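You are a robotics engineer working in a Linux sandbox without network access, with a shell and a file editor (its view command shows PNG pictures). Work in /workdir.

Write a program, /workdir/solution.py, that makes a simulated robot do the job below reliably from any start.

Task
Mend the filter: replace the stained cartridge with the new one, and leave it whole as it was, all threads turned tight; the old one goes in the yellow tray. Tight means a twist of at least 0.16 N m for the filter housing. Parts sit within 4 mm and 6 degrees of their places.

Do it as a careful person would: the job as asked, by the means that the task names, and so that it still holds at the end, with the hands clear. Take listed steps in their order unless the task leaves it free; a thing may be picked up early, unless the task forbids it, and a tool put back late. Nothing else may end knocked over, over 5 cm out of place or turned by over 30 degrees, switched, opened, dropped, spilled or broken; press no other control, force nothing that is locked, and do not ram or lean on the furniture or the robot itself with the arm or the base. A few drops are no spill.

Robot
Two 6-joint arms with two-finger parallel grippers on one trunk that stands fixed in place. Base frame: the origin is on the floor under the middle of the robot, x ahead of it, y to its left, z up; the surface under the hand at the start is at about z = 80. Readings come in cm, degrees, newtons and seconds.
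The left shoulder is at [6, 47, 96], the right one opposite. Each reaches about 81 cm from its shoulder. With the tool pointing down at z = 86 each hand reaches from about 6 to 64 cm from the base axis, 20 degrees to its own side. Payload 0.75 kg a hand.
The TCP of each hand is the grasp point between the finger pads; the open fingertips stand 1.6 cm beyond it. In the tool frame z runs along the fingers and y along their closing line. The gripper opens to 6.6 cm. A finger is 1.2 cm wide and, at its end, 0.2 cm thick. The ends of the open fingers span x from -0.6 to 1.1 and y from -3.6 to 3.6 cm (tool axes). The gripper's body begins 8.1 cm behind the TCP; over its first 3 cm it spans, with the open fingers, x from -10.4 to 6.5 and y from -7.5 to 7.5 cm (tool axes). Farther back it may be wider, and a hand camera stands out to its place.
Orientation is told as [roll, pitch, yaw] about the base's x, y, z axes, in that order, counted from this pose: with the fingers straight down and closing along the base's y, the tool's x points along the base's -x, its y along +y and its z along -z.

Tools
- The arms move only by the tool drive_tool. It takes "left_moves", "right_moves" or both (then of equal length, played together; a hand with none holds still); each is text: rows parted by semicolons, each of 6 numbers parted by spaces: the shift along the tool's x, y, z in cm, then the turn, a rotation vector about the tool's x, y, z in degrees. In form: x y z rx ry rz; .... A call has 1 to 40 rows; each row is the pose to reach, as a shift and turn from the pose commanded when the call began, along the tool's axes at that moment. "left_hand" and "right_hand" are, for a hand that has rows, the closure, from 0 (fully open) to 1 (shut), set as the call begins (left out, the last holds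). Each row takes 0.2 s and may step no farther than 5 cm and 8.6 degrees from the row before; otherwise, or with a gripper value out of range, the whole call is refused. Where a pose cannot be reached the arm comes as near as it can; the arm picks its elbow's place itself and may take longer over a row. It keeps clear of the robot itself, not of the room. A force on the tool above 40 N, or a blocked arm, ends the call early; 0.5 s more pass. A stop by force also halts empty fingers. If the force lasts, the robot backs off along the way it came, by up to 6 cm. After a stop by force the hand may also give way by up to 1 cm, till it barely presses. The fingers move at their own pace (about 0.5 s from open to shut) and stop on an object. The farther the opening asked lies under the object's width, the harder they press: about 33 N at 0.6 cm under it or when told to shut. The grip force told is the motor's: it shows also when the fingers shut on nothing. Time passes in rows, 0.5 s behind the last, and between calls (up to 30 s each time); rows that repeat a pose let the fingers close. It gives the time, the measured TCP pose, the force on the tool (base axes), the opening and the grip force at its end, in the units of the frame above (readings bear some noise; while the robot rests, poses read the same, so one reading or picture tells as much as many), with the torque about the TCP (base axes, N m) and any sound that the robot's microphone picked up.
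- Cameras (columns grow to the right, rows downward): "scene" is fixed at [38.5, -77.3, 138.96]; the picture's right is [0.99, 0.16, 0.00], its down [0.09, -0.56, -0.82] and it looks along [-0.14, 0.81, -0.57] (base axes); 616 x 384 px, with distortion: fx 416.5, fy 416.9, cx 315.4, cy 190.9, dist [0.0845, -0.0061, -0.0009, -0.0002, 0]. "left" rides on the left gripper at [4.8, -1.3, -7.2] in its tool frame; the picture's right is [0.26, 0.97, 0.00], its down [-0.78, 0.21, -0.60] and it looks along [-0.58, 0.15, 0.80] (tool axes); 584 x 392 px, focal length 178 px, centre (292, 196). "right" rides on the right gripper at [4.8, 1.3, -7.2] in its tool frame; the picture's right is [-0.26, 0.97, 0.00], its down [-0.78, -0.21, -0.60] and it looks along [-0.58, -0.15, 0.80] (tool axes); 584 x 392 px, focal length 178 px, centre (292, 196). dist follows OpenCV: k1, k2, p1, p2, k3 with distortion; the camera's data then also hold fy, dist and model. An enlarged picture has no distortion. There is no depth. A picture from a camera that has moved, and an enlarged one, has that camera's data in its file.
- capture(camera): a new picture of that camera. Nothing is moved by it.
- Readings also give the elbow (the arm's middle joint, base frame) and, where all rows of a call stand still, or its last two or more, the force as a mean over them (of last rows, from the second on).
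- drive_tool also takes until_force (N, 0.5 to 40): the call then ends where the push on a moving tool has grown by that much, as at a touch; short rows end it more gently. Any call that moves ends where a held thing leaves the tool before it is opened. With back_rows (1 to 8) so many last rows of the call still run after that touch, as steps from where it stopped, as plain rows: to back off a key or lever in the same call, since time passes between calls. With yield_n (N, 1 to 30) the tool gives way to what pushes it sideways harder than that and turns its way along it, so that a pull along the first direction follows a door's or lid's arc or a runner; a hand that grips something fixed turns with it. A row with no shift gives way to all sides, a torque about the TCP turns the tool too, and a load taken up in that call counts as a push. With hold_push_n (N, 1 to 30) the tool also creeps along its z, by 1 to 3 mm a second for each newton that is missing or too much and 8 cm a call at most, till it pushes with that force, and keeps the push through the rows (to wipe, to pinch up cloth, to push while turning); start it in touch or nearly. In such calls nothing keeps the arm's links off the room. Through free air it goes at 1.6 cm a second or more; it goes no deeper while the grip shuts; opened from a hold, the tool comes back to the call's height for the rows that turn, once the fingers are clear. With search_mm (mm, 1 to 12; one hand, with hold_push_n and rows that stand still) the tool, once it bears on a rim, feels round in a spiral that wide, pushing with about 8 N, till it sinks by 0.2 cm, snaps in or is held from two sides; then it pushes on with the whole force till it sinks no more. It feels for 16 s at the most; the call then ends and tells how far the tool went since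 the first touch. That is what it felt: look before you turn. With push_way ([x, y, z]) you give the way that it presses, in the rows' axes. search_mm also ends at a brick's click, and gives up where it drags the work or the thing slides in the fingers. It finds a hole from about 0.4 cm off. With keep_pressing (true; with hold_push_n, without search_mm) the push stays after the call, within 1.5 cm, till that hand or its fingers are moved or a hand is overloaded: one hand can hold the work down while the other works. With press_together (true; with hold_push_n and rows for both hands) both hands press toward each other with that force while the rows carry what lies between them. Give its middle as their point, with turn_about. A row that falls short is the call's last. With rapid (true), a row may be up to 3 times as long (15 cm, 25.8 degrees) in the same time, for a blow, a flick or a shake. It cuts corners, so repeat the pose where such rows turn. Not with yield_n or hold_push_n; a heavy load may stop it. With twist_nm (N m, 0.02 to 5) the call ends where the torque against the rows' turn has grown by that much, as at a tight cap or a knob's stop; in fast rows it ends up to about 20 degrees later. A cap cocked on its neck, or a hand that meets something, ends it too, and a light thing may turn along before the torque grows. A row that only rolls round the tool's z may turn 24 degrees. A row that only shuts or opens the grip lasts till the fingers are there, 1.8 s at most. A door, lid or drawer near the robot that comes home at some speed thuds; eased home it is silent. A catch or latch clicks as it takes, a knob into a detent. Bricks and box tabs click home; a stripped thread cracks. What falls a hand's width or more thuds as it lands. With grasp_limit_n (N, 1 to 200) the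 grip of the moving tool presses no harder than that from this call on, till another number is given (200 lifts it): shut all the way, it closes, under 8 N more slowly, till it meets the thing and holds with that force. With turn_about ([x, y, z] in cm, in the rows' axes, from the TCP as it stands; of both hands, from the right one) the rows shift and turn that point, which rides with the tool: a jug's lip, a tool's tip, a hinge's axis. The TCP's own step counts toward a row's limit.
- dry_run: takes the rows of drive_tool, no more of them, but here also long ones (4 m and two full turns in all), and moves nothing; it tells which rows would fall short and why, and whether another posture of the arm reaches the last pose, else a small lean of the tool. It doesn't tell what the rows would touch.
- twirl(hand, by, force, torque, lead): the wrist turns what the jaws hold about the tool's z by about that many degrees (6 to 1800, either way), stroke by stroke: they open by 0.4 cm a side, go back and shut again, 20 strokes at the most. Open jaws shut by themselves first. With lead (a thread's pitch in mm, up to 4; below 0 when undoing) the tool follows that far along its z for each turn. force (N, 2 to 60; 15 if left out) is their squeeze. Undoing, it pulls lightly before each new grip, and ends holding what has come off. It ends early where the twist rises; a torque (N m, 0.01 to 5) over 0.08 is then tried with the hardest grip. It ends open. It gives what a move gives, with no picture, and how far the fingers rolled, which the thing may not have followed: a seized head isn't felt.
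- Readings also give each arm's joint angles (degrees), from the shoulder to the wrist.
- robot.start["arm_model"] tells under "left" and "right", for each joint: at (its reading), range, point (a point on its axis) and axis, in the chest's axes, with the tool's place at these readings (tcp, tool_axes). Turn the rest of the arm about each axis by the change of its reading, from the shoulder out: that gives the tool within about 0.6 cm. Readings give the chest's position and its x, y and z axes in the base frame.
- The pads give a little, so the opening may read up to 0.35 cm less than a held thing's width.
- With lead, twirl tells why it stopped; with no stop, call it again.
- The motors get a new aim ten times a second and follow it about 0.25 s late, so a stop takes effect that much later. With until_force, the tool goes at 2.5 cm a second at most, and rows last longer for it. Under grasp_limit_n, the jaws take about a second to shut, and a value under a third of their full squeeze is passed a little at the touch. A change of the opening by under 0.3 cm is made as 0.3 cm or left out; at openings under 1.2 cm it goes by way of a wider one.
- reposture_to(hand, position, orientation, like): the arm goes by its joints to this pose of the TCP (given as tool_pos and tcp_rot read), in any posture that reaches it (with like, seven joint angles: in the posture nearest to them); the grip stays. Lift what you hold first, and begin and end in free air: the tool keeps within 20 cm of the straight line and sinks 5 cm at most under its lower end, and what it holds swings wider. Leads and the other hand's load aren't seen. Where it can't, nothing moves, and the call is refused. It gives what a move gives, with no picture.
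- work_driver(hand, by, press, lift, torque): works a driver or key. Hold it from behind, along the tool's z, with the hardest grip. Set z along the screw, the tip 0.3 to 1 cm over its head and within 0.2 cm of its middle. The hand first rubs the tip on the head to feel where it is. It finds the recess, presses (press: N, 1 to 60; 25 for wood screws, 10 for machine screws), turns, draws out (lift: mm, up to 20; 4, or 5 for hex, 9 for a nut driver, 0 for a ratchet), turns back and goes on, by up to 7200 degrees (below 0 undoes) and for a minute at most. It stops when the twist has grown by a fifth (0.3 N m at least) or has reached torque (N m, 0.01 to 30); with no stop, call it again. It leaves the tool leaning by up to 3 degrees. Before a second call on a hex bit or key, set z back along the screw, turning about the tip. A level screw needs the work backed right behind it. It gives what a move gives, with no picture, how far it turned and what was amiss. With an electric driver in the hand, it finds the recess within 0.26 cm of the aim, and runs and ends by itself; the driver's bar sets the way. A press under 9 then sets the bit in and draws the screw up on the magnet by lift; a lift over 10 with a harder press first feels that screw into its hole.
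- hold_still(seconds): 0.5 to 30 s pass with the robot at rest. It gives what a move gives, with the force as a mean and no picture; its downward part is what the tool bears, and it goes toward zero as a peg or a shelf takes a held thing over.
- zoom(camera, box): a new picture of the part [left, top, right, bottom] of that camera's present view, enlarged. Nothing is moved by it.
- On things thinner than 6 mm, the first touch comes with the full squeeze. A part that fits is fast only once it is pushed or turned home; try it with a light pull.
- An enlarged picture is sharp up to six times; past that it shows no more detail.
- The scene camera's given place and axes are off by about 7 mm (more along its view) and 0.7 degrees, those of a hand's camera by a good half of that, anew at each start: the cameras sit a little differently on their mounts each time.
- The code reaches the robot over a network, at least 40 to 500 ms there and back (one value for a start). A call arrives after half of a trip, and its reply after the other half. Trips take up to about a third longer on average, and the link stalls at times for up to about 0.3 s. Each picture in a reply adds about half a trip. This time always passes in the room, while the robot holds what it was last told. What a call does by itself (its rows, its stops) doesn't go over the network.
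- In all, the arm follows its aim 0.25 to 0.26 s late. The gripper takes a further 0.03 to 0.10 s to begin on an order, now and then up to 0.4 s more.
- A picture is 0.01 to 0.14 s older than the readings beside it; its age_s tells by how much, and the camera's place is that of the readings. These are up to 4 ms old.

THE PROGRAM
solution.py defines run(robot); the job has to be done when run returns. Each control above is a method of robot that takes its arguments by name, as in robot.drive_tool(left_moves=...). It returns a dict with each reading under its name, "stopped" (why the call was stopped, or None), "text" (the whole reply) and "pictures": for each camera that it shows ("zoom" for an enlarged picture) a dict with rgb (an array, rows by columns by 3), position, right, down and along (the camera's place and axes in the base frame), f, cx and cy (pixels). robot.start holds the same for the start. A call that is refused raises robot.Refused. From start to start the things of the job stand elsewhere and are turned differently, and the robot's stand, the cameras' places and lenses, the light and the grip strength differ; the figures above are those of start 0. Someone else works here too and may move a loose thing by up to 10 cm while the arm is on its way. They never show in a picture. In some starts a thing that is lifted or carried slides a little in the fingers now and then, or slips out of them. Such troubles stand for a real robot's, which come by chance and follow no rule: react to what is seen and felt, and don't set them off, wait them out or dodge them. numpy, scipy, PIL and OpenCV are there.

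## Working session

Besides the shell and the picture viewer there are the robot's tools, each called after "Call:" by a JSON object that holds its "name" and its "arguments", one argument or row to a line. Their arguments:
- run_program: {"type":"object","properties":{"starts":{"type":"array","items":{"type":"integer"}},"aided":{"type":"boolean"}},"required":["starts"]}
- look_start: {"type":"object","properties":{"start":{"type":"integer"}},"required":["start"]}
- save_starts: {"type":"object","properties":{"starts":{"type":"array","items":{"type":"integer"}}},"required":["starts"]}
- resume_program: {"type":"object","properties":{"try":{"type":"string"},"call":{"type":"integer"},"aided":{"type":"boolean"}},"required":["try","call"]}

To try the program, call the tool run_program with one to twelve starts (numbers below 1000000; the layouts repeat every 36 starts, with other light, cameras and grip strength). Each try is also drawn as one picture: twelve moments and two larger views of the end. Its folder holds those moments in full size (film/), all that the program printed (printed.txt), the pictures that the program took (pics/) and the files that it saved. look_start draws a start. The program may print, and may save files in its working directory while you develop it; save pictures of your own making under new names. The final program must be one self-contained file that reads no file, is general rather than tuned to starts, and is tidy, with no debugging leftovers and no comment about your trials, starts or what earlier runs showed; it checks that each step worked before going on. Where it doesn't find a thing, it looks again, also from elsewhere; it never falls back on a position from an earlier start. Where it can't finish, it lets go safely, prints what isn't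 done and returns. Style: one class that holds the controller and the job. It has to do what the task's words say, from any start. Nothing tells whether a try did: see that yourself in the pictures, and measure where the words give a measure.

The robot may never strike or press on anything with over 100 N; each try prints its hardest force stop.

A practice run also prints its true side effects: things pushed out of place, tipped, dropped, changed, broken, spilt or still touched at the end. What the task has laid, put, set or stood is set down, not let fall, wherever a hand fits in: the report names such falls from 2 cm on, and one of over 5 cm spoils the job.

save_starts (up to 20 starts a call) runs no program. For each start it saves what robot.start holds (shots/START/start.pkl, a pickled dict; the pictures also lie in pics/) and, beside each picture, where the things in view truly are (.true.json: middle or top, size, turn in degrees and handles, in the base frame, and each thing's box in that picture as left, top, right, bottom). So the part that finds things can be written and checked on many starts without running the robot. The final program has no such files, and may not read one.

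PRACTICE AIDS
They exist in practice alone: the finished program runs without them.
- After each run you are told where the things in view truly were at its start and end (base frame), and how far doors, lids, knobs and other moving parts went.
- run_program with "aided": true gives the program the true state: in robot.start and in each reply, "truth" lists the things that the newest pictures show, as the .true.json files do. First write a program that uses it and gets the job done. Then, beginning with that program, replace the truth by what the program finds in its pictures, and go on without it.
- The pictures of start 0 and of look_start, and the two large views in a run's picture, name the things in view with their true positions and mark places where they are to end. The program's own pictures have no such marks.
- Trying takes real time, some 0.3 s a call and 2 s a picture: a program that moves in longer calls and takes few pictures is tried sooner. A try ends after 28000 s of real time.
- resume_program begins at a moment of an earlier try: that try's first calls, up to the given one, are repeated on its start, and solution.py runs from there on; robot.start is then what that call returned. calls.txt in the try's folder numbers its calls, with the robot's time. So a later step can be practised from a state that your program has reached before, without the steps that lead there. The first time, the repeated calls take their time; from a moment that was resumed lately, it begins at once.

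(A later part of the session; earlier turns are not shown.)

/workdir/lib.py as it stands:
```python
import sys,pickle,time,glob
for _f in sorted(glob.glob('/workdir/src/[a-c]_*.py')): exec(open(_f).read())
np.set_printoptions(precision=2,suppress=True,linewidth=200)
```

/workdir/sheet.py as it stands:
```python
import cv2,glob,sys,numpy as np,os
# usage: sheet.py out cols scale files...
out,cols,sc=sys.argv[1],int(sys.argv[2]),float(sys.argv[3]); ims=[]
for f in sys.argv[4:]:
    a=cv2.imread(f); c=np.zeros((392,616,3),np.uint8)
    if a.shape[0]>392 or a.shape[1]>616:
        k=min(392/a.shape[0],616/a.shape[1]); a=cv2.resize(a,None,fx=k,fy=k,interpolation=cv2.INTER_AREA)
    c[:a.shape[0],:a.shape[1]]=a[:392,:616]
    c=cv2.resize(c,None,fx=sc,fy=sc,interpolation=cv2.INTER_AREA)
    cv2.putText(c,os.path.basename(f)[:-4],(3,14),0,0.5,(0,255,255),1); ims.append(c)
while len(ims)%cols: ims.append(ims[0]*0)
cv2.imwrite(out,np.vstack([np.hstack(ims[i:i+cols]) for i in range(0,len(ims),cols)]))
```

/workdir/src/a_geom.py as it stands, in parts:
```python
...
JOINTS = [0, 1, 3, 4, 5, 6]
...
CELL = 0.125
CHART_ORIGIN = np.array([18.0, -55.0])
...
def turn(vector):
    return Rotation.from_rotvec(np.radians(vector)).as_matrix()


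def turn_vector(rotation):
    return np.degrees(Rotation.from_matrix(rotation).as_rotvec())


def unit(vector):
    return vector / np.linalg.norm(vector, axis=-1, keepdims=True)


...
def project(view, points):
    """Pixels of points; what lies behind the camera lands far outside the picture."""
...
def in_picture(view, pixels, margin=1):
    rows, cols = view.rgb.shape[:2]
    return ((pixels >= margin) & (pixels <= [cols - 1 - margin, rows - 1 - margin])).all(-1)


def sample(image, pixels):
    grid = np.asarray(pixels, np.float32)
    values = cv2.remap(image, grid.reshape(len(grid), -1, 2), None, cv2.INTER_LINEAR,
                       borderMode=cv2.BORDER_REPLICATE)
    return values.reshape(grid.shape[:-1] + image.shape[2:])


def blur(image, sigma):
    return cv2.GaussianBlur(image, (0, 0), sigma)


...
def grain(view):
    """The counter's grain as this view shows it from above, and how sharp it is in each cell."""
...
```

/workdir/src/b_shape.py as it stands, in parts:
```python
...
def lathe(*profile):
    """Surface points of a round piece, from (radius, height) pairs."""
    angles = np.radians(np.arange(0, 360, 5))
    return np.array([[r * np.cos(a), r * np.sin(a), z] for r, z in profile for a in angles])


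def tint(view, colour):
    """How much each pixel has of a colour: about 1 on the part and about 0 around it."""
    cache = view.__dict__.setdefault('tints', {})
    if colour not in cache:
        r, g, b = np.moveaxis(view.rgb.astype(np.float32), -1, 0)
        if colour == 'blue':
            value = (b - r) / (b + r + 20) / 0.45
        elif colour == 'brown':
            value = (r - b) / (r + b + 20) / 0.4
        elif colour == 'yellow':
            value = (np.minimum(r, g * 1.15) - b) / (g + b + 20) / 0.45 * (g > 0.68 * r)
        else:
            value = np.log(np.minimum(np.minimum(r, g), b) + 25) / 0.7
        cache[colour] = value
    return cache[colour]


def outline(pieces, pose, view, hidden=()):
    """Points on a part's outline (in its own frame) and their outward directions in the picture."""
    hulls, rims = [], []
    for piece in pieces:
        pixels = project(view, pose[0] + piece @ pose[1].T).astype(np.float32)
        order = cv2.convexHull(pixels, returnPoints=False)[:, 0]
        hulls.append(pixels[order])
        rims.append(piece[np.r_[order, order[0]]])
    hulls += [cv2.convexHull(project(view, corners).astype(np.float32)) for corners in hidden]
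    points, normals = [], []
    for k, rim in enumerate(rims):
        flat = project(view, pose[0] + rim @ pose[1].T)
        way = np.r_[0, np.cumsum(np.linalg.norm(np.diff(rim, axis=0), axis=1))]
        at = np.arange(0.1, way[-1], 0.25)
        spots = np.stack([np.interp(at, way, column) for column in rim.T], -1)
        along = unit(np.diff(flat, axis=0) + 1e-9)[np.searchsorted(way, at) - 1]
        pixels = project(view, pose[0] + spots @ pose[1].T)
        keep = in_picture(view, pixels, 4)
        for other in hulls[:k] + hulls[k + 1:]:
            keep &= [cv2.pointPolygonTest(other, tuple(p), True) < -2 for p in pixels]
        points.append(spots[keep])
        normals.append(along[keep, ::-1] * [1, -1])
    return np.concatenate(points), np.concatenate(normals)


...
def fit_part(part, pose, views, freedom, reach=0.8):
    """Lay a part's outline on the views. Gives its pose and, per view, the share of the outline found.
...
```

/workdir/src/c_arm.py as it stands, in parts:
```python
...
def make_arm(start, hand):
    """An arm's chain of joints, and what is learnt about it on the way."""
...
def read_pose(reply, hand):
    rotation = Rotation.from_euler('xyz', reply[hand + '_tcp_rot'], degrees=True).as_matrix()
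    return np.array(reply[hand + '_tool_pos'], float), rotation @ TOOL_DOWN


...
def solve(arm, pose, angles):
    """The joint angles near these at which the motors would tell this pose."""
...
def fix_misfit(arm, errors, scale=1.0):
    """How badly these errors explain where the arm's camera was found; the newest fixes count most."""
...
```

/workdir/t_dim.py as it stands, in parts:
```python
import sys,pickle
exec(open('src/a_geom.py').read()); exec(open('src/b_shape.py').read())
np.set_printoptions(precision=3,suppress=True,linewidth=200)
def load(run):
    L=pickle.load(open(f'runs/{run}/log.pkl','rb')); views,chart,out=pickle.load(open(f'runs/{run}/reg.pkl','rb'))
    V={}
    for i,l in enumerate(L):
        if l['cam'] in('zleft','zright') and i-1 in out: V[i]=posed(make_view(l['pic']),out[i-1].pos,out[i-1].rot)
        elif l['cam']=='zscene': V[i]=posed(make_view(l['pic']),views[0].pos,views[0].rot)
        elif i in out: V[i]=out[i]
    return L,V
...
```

```bash
cd /workdir && python3 - <<'EOF'
s=open('src/b_shape.py').read()
s=s.replace('''def tint(view, colour):''','''def slab(xs, ys, corner, *heights):
    """Surface points of a flat piece with rounded corners."""
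    angles = np.radians(np.arange(2.5, 360, 5))
    x, y = np.cos(angles), np.sin(angles)
    x = corner * x + np.where(x < 0, xs[0] + corner, xs[1] - corner)
    y = corner * y + np.where(y < 0, ys[0] + corner, ys[1] - corner)
    return np.concatenate([np.c_[x, y, np.full(len(x), z)] for z in heights])


def make_part(name, colour, pieces, marks=(), **sizes):
    """marks are (height, radius inside, radius outside): places that tell the part from what is around it."""
    points = np.concatenate(pieces)
    return SimpleNamespace(name=name, colour=colour, pieces=pieces, marks=marks, pose=None, top=points[:, 2].max(),
                           radius=np.linalg.norm(points[:, :2], axis=1).max(), **sizes)


def make_parts():
    """The parts of the job. Each has its origin under its middle; the plate's is at the foot of the boss."""
    candle = lathe((2.05, 1.2), *[(2.05 * np.cos(a), 8.05 + 1.15 * np.sin(a)) for a in np.radians(range(0, 91, 10))])
    candle_marks = [(z, 1.2, 2.7) for z in (2.0, 4.0, 6.0, 7.6)]
    housing = [lathe((3.06, 0), (3.06, 1.9)), lathe((2.96, 10.95), (2.96, 11.6), (2.2, 11.8)),
               lathe((2.1, 11.8), (2.1, 13.7), (1.9, 14))]
    return (
        make_part('housing', 'blue', housing, [(1.0, 2.5, 3.8), (11.3, 2.0, 3.6), (13.0, 1.2, 3.6)],
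                  grip=12.9, width=4.1, rest=0.0),
        make_part('stained cartridge', 'brown', [candle], candle_marks, grip=6.0, width=4.0, rest=1.2),
        make_part('new cartridge', 'white', [lathe((2.18, 0), (2.18, 1.2)), candle], candle_marks,
                  grip=6.0, width=4.0, rest=1.2),
        make_part('tray', 'yellow', [slab((-6.75, 6.75), (-5.5, 5.5), 1.3, 0.3, 2.2)], [(1.5, 4.0, 8.5)]),
        make_part('boss', 'white', [lathe((2.6, 0), (2.6, 1.0), (2.5, 1.2))], [(0.8, 1.9, 3.3)]),
        make_part('plate', 'white', [slab((-5.2, 5.2), (-9.5, 5.5), 1.2, 0.0)]))


def tint(view, colour):''')
s+='''

def likely_places(part, views, stances, count=3):
    """Poses anywhere on the counter where the views show most of the part's colour; stances are (height, axes)."""
    found = []
    for height, axes in stances:
        feet = CHART_POINTS[::4, ::4] + (height - COUNTER) * UP
        score = np.zeros(feet.shape[:2], np.float32)
        for view in views:
            image = tint(view, part.colour)
            for level, inside, outside in part.marks:
                middles = feet + level * axes[:, 2]
                across = unit(np.cross(middles - view.pos, axes[:, 2]))
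                centre = project(view, middles)
                aside = project(view, middles + across) - centre
                a, b, c, d = (sample(image, centre + aside * r) for r in (-inside, inside, -outside, outside))
                score += np.clip(np.minimum(a, b) - 0.25 * (c + d) - 0.5 * np.maximum(c, d), 0, 0.6) * in_picture(view, centre)
        score = blur(score, 1.0)
        for cell in np.argwhere((score == cv2.dilate(score, np.ones((9, 9)))) & (score > 0.5 * score.max())):
            found.append((score[tuple(cell)], (feet[tuple(cell)], axes)))
    return [pose for _, pose in sorted(found, key=lambda item: -item[0])[:count]]


def bare_counter(views):
    """For each cell of the chart, the distance to the nearest place where no two views agree on flat grain."""
    grains = [top * (sharp > 0) for top, sharp in map(grain, views)]
    best = np.zeros(CHART_SHAPE, np.float32)
    for k, a in enumerate(grains):
        for b in grains[:k]:
            best = np.maximum(best, blur(a * b, 5) / np.sqrt((blur(a * a, 5) + 0.2) * (blur(b * b, 5) + 0.2)))
    return cv2.distanceTransform(cv2.medianBlur((best > 0.42).astype(np.uint8), 11), cv2.DIST_L2, 5) * CELL
'''
open('src/b_shape.py','w').write(s)
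EOF
cat >> lib.py <<'EOF'
def draw(v,parts,k=1):
    im=cv2.resize(v.rgb[:,:,::-1],None,fx=k,fy=k,interpolation=cv2.INTER_CUBIC)
    for part,pose in parts:
        pts,n=outline(part.pieces,pose,v,getattr(v,'hidden',()))
        for p in project(v,pose[0]+pts@pose[1].T): cv2.circle(im,tuple(np.round((p+.5)*k-.5).astype(int)),1,(0,0,255),-1)
    return im
EOF
cat > t_v.py <<'EOF'
exec(open('lib.py').read())
H,O,N,T,B,P=make_parts(); I=np.eye(3); n=0
for run in ('010_start10','010_start3','010_start7'):
    L=pickle.load(open(f'runs/{run}/log.pkl','rb')); views,chart,out=pickle.load(open(f'runs/{run}/reg.pkl','rb'))
    tr=L[0]['truth']; V=[views[0]]+[out[i] for i in (7,8,18,20,21,31) if i in out]
    res=[]
    for part,st,key in ((H,[(83,I)],'filter housing'),(N,[(80,I)],'cartridge'),(T,[(80,I)],'yellow tray')):
        t=time.time(); c=likely_places(part,V,st); t=time.time()-t
        best=None
        for pose in c:
          for yaw in ([0] if part is not T else [0,45,90,135]):
            p,sh=fit_part(part,(pose[0],turn([0,0,yaw])),V,[1.5,1.5,.3,.01,.01,20 if part is T else .01],1.5)
            print(run,part.name,pose[0][:2]-tr[key]['centre'][:2],p[0]-np.r_[tr[key]['centre'][:2],0],yaw,np.round(sh,1),'%.1f'%t)
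            if best is None or sum(sh)>best[0]: best=(sum(sh),p)
        res.append((part,best[1]))
    t=time.time(); sc=[]
    for yaw in range(0,360,30):
        p,sh=fit_part(P,(np.r_[res[0][1][0][:2],83],turn([0,0,yaw+14])),V,[.1,.1,.01,.01,.01,20],1.5); sc.append((sum(sh),turn_vector(p[1])[2],p,sh))
    sc.sort(key=lambda s:-s[0]); print('plate',[(round(s[0],1),round(s[1],1)) for s in sc[:6]],np.round(sc[0][3],1),time.time()-t); res.append((P,sc[0][2]))
    b=bare_counter(V); cv2.imwrite(f'pics/u{n}.png',draw(V[0],res)); cv2.imwrite(f'pics/u{n+1}.png',np.clip(b*30+(b>0)*50,0,255).astype(np.uint8)); n+=2
EOF
python3 t_v.py && python3 sheet.py pics/s.png 2 1 pics/u[0-5].png
```

```text
010_start10 housing [-0.5 -0.5] [-0.34 -0.41 82.94] 0 [0.7 0.7 0.8 0.7 0.6 0.8 0.8] 0.1
010_start10 new cartridge [ 24.  -25.8] [ 24.35 -26.04  80.26] 0 [0.2 0.1 0.1 0.  0.1 0.1 0.1] 0.1
010_start10 new cartridge [ 15.  -21.3] [ 15.62 -21.34  79.33] 0 [0.2 0.2 0.1 0.2 0.1 0.1 0.1] 0.1
010_start10 new cartridge [-0.5 -0.3] [-0.41 -0.52 79.96] 0 [0.5 0.7 0.8 0.6 0.  0.  0.8] 0.1
010_start10 tray [ 0.5 -2.5] [ 1.31 -1.12 80.  ] 0 [0.3 0.  0.  0.3 0.4 0.4 0.3] 0.0
010_start10 tray [ 0.5 -2.5] [ 1.22 -1.42 79.76] 45 [0.1 0.1 0.  0.1 0.1 0.2 0.1] 0.0
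010_start10 tray [ 0.5 -2.5] [-0.02 -0.33 79.75] 90 [0.4 0.7 0.  0.4 0.6 0.6 0.6] 0.0
010_start10 tray [ 0.5 -2.5] [-0.52 -1.23 79.66] 135 [0.1 0.1 0.  0.1 0.1 0.1 0.1] 0.0
010_start10 tray [-1.  1.] [-1.62  0.66 80.35] 0 [0.3 0.6 0.  0.2 0.4 0.4 0.3] 0.0
010_start10 tray [-1.  1.] [-0.85  1.12 80.64] 45 [0.1 0.1 0.  0.1 0.1 0.2 0.2] 0.0
010_start10 tray [-1.  1.] [-0.01 -0.33 79.75] 90 [0.4 0.7 0.  0.4 0.6 0.6 0.6] 0.0
010_start10 tray [-1.  1.] [ 0.61  0.75 80.16] 135 [0.1 0.  0.  0.1 0.1 0.1 0.2] 0.0
plate [(2.4, np.float64(0.1)), (2.3, np.float64(0.1)), (1.7, np.float64(-88.3)), (1.5, np.float64(179.0)), (1.5, np.float64(92.9)), (1.4, np.float64(179.1))] [0.3 0.5 0.2 0.5 0.3 0.1 0.4] 1.0869271755218506
010_start3 housing [0.  0.5] [ 0.19  0.14 83.05] 0 [0.8 0.6 0.9 0.6 0.7 0.7 0.7] 0.1
010_start3 new cartridge [ -4.8 -24.3] [ -4.43 -23.73  79.67] 0 [0.2 0.  0.  0.1 0.3 0.3 0.4] 0.1Traceback (most recent call last):
  File "/workdir/t_v.py", line 12, in <module>
    p,sh=fit_part(part,(pose[0],turn([0,0,yaw])),V,[1.5,1.5,.3,.01,.01,20 if part is T else .01],1.5)
         ~~~~~~~~^^^^^^^^^^^^^^^^^^^^^^^^^^^^^^^^^^^^^^^^^^^^^^^^^^^^^^^^^^^^^^^^^^^^^^^^^^^^^^^^^^^^
  File "<string>", line 117, in fit_part
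  File "<string>", line 80, in outline
TypeError: ufunc 'bitwise_and' not supported for the input types, and the inputs could not be safely coerced to any supported types according to the casting rule ''safe''
```

View /workdir/pics/s.png

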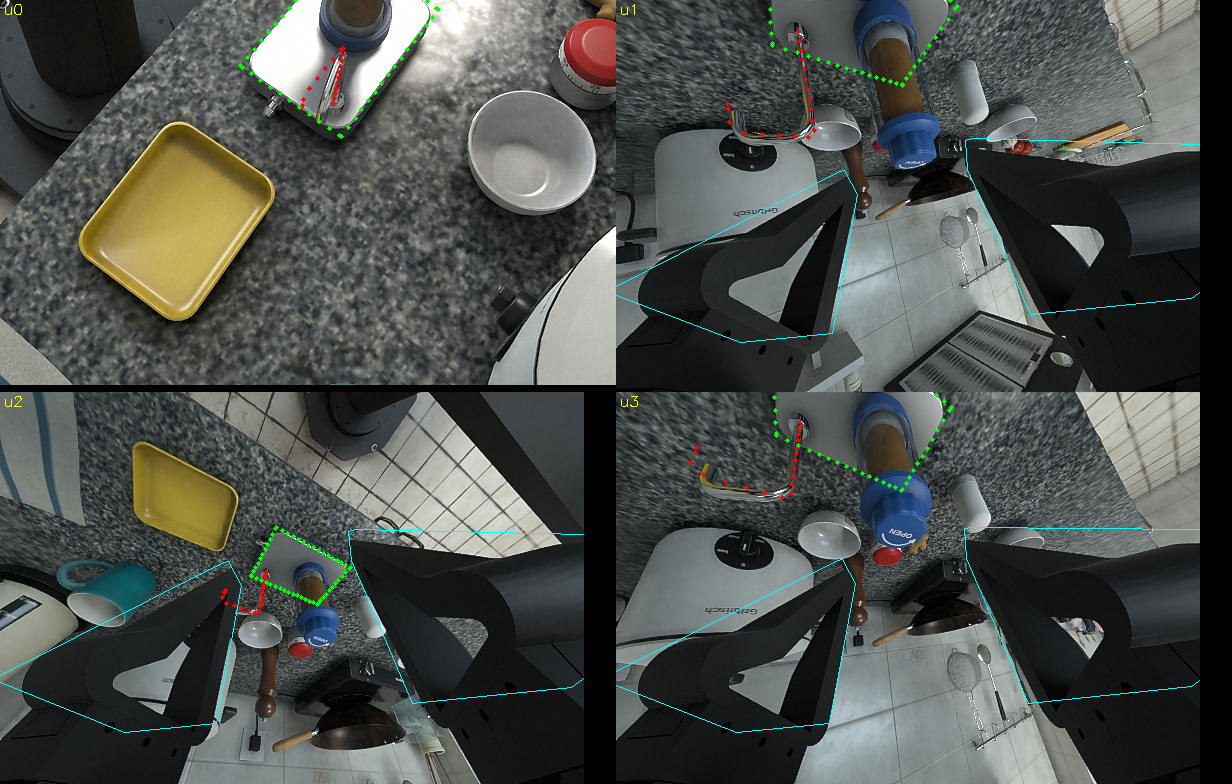

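```bash
cd /workdir && python3 - <<'EOF'
s=open('src/b_shape.py').read()
s=s.replace("keep &= [cv2.pointPolygonTest(other, tuple(p), True) < -2 for p in pixels]","keep &= np.array([cv2.pointPolygonTest(other, tuple(p), True) for p in pixels]) < -2")
s=s.replace("""            image = tint(view, part.colour)
""","""            image = tint(view, part.colour)
            image = np.maximum(image, np.percentile(image, 60))
""")
s=s.replace("np.clip(np.minimum(a, b) - 0.25 * (c + d) - 0.5 * np.maximum(c, d), 0, 0.6) * in_picture(view, centre)","np.clip(np.minimum(a, b) - np.maximum(c, d), 0, 0.5) * in_picture(view, centre)")
s=s.replace("count=3","count=6").replace("score > 0.5 * score.max()","score > 0.4 * score.max()")
open('src/b_shape.py','w').write(s)
EOF
sed -i 's/print(run,part.name.*$/pass/; s/res.append((part,best\[1\]))/res.append((part,best[1])); print(run,part.name,best[1][0]-np.r_[tr[key]["centre"][:2],0],best[2:],len(c))/; s/best=(sum(sh),p)/best=(sum(sh),p,np.round(sh,1),[k for k,x in enumerate(c) if x is pose])/' t_v.py; python3 t_v.py && python3 sheet.py pics/s2.png 2 1 pics/u[0-5].png
```

```text
010_start10 housing [-0.34 -0.41 82.94] (array([0.7, 0.7, 0.8, 0.7, 0.6, 0.8, 0.8]), [0]) 1
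010_start10 new cartridge [-0.41 -0.52 79.96] (array([0.5, 0.7, 0.8, 0.6, 0. , 0. , 0.8]), [0]) 6
010_start10 tray [-0.02 -0.33 79.75] (array([0.4, 0.7, 0. , 0.4, 0.6, 0.6, 0.6]), [0]) 2
plate [(2.4, np.float64(0.1)), (2.3, np.float64(0.1)), (1.7, np.float64(-88.3)), (1.5, np.float64(179.0)), (1.5, np.float64(92.9)), (1.4, np.float64(179.1))] [0.3 0.5 0.2 0.5 0.3 0.1 0.4] 1.109529972076416
010_start3 housing [ 0.19  0.14 83.05] (array([0.8, 0.6, 0.9, 0.6, 0.7, 0.7, 0.7]), [0]) 1
010_start3 new cartridge [ 0.03  0.15 80.06] (array([0.5, 0.7, 0.8, 0.7, 0.6, 0. , 0.9]), [2]) 6
010_start3 tray [ 0.57 -0.08 79.87] (array([0.8, 0. , 0. , 0.7, 0.6, 0.5, 0.3]), [0]) 2
plate [(3.2, np.float64(0.6)), (3.2, np.float64(0.6)), (1.8, np.float64(-179.1)), (1.8, np.float64(-179.2)), (1.8, np.float64(90.7)), (1.6, np.float64(-90.1))] [0.7 0.3 0.  0.6 0.6 0.4 0.6] 1.0675232410430908
010_start7 housing [ 0.28 -0.12 82.81] (array([0.8, 0.5, 0.7, 0.5, 0.6, 0.7, 0.7]), [0]) 1
010_start7 new cartridge [ 0.03 -0.51 79.96] (array([0.5, 0.6, 0.6, 0.7, 0. , 0. , 0.6]), [2]) 6
010_start7 tray [ 0.44  0.28 79.81] (array([0.6, 0. , 0. , 0.7, 0.5, 0.6, 0.3]), [1]) 2
plate [(1.9, np.float64(-89.5)), (1.9, np.float64(0.4)), (1.9, np.float64(0.4)), (1.8, np.float64(-88.5)), (1.7, np.float64(91.1)), (1.4, np.float64(179.5))] [0.3 0.2 0.3 0.2 0.4 0.3 0.3] 1.1685638427734375
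```

View /workdir/pics/s2.png

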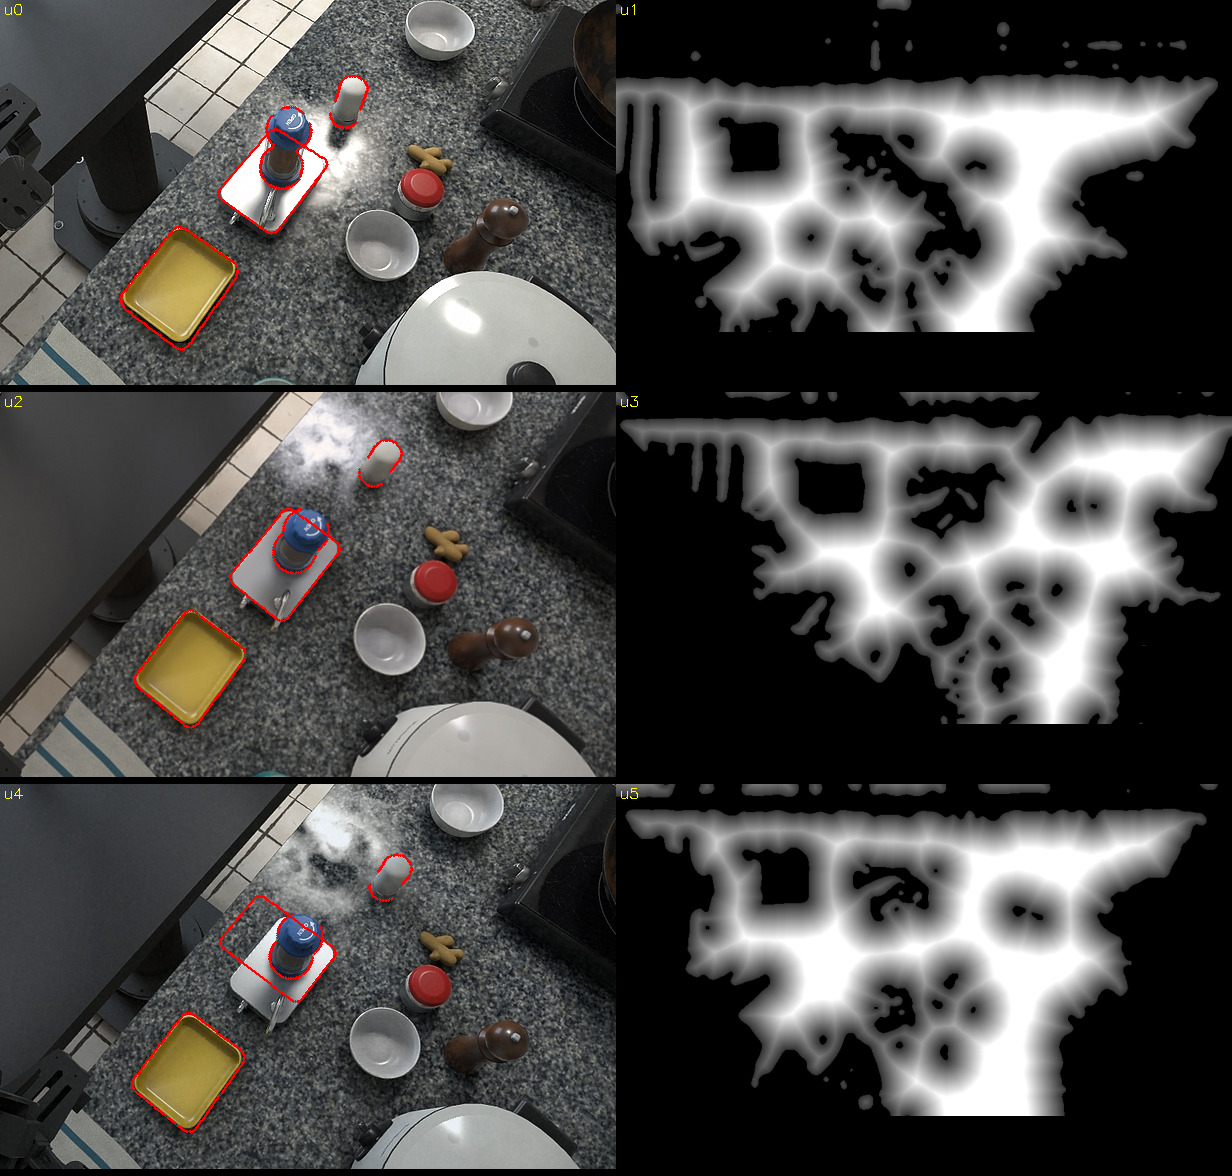

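```bash
cd /workdir && python3 - <<'EOF'
s=open('src/b_shape.py').read()
i=s.index('def bare_counter')
s=s[:i]+'''def bare_counter(views):
    """For each cell of the chart, the distance to the nearest place where no two views agree on flat grain."""
    grains = []
    for top, sharp in map(grain, views):
        fine = np.clip(top - blur(top, 2), -0.8, 0.8) * (sharp > 0)
        grains.append(fine / np.sqrt(blur(fine * fine, 5) + 0.04))
    agree = np.max([blur(a * b, 5) for k, a in enumerate(grains) for b in grains[:k]], 0)
    return cv2.distanceTransform(cv2.medianBlur((agree > 0.45).astype(np.uint8), 11), cv2.DIST_L2, 5) * CELL


def room_at(bare, points):
    return sample(bare, ((np.asarray(points)[..., :2] - CHART_ORIGIN) / CELL)[..., ::-1])
'''
open('src/b_shape.py','w').write(s)
EOF
cat > t_b.py <<'EOF'
exec(open('lib.py').read())
H,O,N,T,B,P=make_parts(); I=np.eye(3); n=0
for run in ('010_start10','010_start3','010_start7'):
    L=pickle.load(open(f'runs/{run}/log.pkl','rb')); views,chart,out=pickle.load(open(f'runs/{run}/reg.pkl','rb'))
    tr=L[0]['truth']; V=[views[0]]+[out[i] for i in (7,8,18,20,21,31) if i in out]
    t=time.time(); b=bare_counter(V); t=time.time()-t
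    h=fit_part(H,likely_places(H,V,[(83,I)])[0],V,[1.5,1.5,.3,.01,.01,.01],1.5)[0][0]
    sc=[room_at(b,h+0.9*P.pieces[0]@turn([0,0,y]).T).mean() for y in range(0,360,15)]
    print(np.round(sc,2),t)
    cv2.imwrite(f'pics/u{n}.png',np.clip(b*30+(b>0)*50,0,255).astype(np.uint8)); n+=1
    # scale from the arms
    arms=[make_arm(L[0]['o'],x) if 'pictures' in L[0]['o'] else None for x in('left','right')]
    st=pickle.load(open(f"shots/{run.split('start')[1]}/start.pkl",'rb')); arms=[make_arm(st,x) for x in('left','right')]
    for arm in arms:
        arm.fixes=[(solve(arm,read_pose(L[i]['o'],arm.hand),np.array(L[i]['o'][arm.hand+'_joint angles'])[JOINTS]),v) for i,v in out.items() if L[i]['cam']==arm.hand]
    for sel in (slice(None),slice(1,None,3)):
        full=[a.fixes for a in arms]
        for a in arms: a.fixes=a.fixes[sel]; a.errors=np.full(18,1e-9)
        t=time.time(); f=least_squares(lambda x:np.r_[fix_misfit(arms[0],x[:18],1+x[36]/100),fix_misfit(arms[1],x[18:36],1+x[36]/100),x[36]/1.5],np.zeros(37))
        print(run,[len(a.fixes) for a in arms],'scale%',f.x[36].round(2),'+-',np.sqrt(np.linalg.inv(f.jac.T@f.jac)[36,36]).round(2),'cost',f.cost.round(1),time.time()-t,'housing z',h[2].round(2)); print(f.x[:36].reshape(2,18))
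        for a,x in zip(arms,full): a.fixes=x
EOF
python3 t_b.py && python3 sheet.py pics/s2.png 3 0.8 pics/u[0-2].png; python3 t_dim.py 2>&1 | grep ' H '
```

```text
[0.14 0.39 0.96 1.37 1.32 0.99 0.98 1.25 1.33 1.58 1.18 0.94 0.82 1.41 1.79 1.73 1.58 1.68 2.03 1.71 1.27 0.9  0.88 0.46] 0.37202978134155273
010_start10 [12, 12] scale% 0.78 +- 0.22 cost 49.0 1.504859209060669 housing z 82.94
[[-1.   -0.03 -0.36  2.68  0.81 -5.08  0.16  0.53  0.5   0.18 -0.16  0.1  -0.37 -0.64 -0.13 -0.4   0.1   0.44]
 [ 0.1  -0.1  -0.16  0.96 -0.96  1.79 -0.02 -0.07 -0.43  0.   -0.27 -0.11 -0.36 -0.74  0.01  0.36  0.11  0.09]]
010_start10 [4, 4] scale% 0.83 +- 0.59 cost 28.3 1.276721477508545 housing z 82.94
[[-0.82 -0.05 -0.86  2.89  0.77 -4.61  0.05  0.51  0.44  0.37 -0.1   0.15 -0.2  -0.23 -0.48 -0.03  0.16  0.22]
 [ 0.02  0.29 -0.72  0.78 -0.84  1.63 -0.07 -0.06 -0.47  0.1  -0.27 -0.1  -0.56 -0.71  0.06  0.48  0.16 -0.02]]
[0.04 0.3  0.74 1.33 1.09 0.84 0.57 1.03 1.76 2.15 1.44 0.96 1.15 1.43 1.06 1.11 1.39 1.52 1.49 1.61 1.5  1.37 0.95 0.61] 0.38161373138427734
010_start3 [12, 12] scale% -0.02 +- 0.23 cost 82.7 1.6079702377319336 housing z 83.05
[[-0.14 -0.64 -0.07 -0.06 -1.34  3.78  0.13 -0.03  0.51  0.29  0.06 -0.18 -0.51 -0.04 -0.32 -0.12  0.52  0.25]
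 [ 0.53  0.49 -0.73 -0.38 -1.71 -0.94 -0.24 -0.62 -0.15 -0.17  0.19  0.15 -0.02  0.01  0.03  0.05 -0.25  0.01]]
010_start3 [4, 4] scale% 0.45 +- 0.6 cost 27.8 1.0783498287200928 housing z 83.05
[[ 0.02 -0.31 -0.28  0.18 -1.19  4.06  0.17 -0.13  0.46  0.32  0.05 -0.2  -0.3   0.11  0.04 -0.14  0.08  0.1 ]
 [ 0.41  0.82 -1.81 -0.51 -1.2  -1.06 -0.19 -0.54 -0.29  0.17  0.42  0.31 -0.09 -0.16 -0.21 -0.17 -0.46  0.03]]
[0.24 0.69 1.33 1.93 1.45 1.28 1.53 1.92 2.22 2.62 2.26 1.8  1.74 1.93 2.06 1.79 1.7  1.85 2.27 1.98 1.56 1.63 1.46 0.62] 0.3423614501953125
010_start7 [12, 12] scale% 1.76 +- 0.22 cost 37.1 1.8708879947662354 housing z 82.81
[[-0.69 -0.21 -0.03  2.18 -1.41 -1.97 -0.    0.03 -0.03  0.25  0.32  0.34 -0.29 -0.11 -0.05 -0.26  0.09  0.21]
 [ 0.35 -0.33  0.08 -0.33 -2.17  1.75 -0.07 -0.18 -0.52 -0.41  0.26  0.3  -0.34 -0.15 -0.15  0.07  0.11 -0.09]]
010_start7 [4, 4] scale% 2.59 +- 0.56 cost 21.3 0.6210689544677734 housing z 82.81
[[-0.5  -0.16 -0.75  2.28 -0.84 -1.79  0.08 -0.02 -0.1   0.27  0.43  0.39 -0.32  0.03 -0.17 -0.2   0.1   0.16]
 [ 0.23 -0.35 -0.14 -0.34 -2.09  1.57 -0.06 -0.27 -0.59 -0.43  0.17  0.22 -0.52 -0.17 -0.05  0.06  0.21 -0.17]]
010_start10 H [-0.345 -0.423] scale 0.9886 [ 3.065  2.066  2.962 11.006 11.655  2.137 13.677] [0.5 0.5 0.6 0.6 0.5 0.7 0.6 0.6 0.5 0.3 0.3 0.6 0.6 0.6]
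010_start3 H [0.197 0.133] scale 1.0039 [ 3.075  1.96   2.961 10.946 11.598  2.103 13.689] [0.5 0.7 0.6 0.8 0.7 0.7 0.5 0.6 0.7 0.6 0.5 0.5 0.5 0.7]
010_start7 H [ 0.251 -0.123] scale 0.9857 [ 3.06   1.886  2.95  10.941 11.582  2.062 13.772] [0.8 0.8 0.4 0.5 0.3 0.6 0.4 0.4 0.5 0.5 0.4 0.5 0.4 0.5]
```

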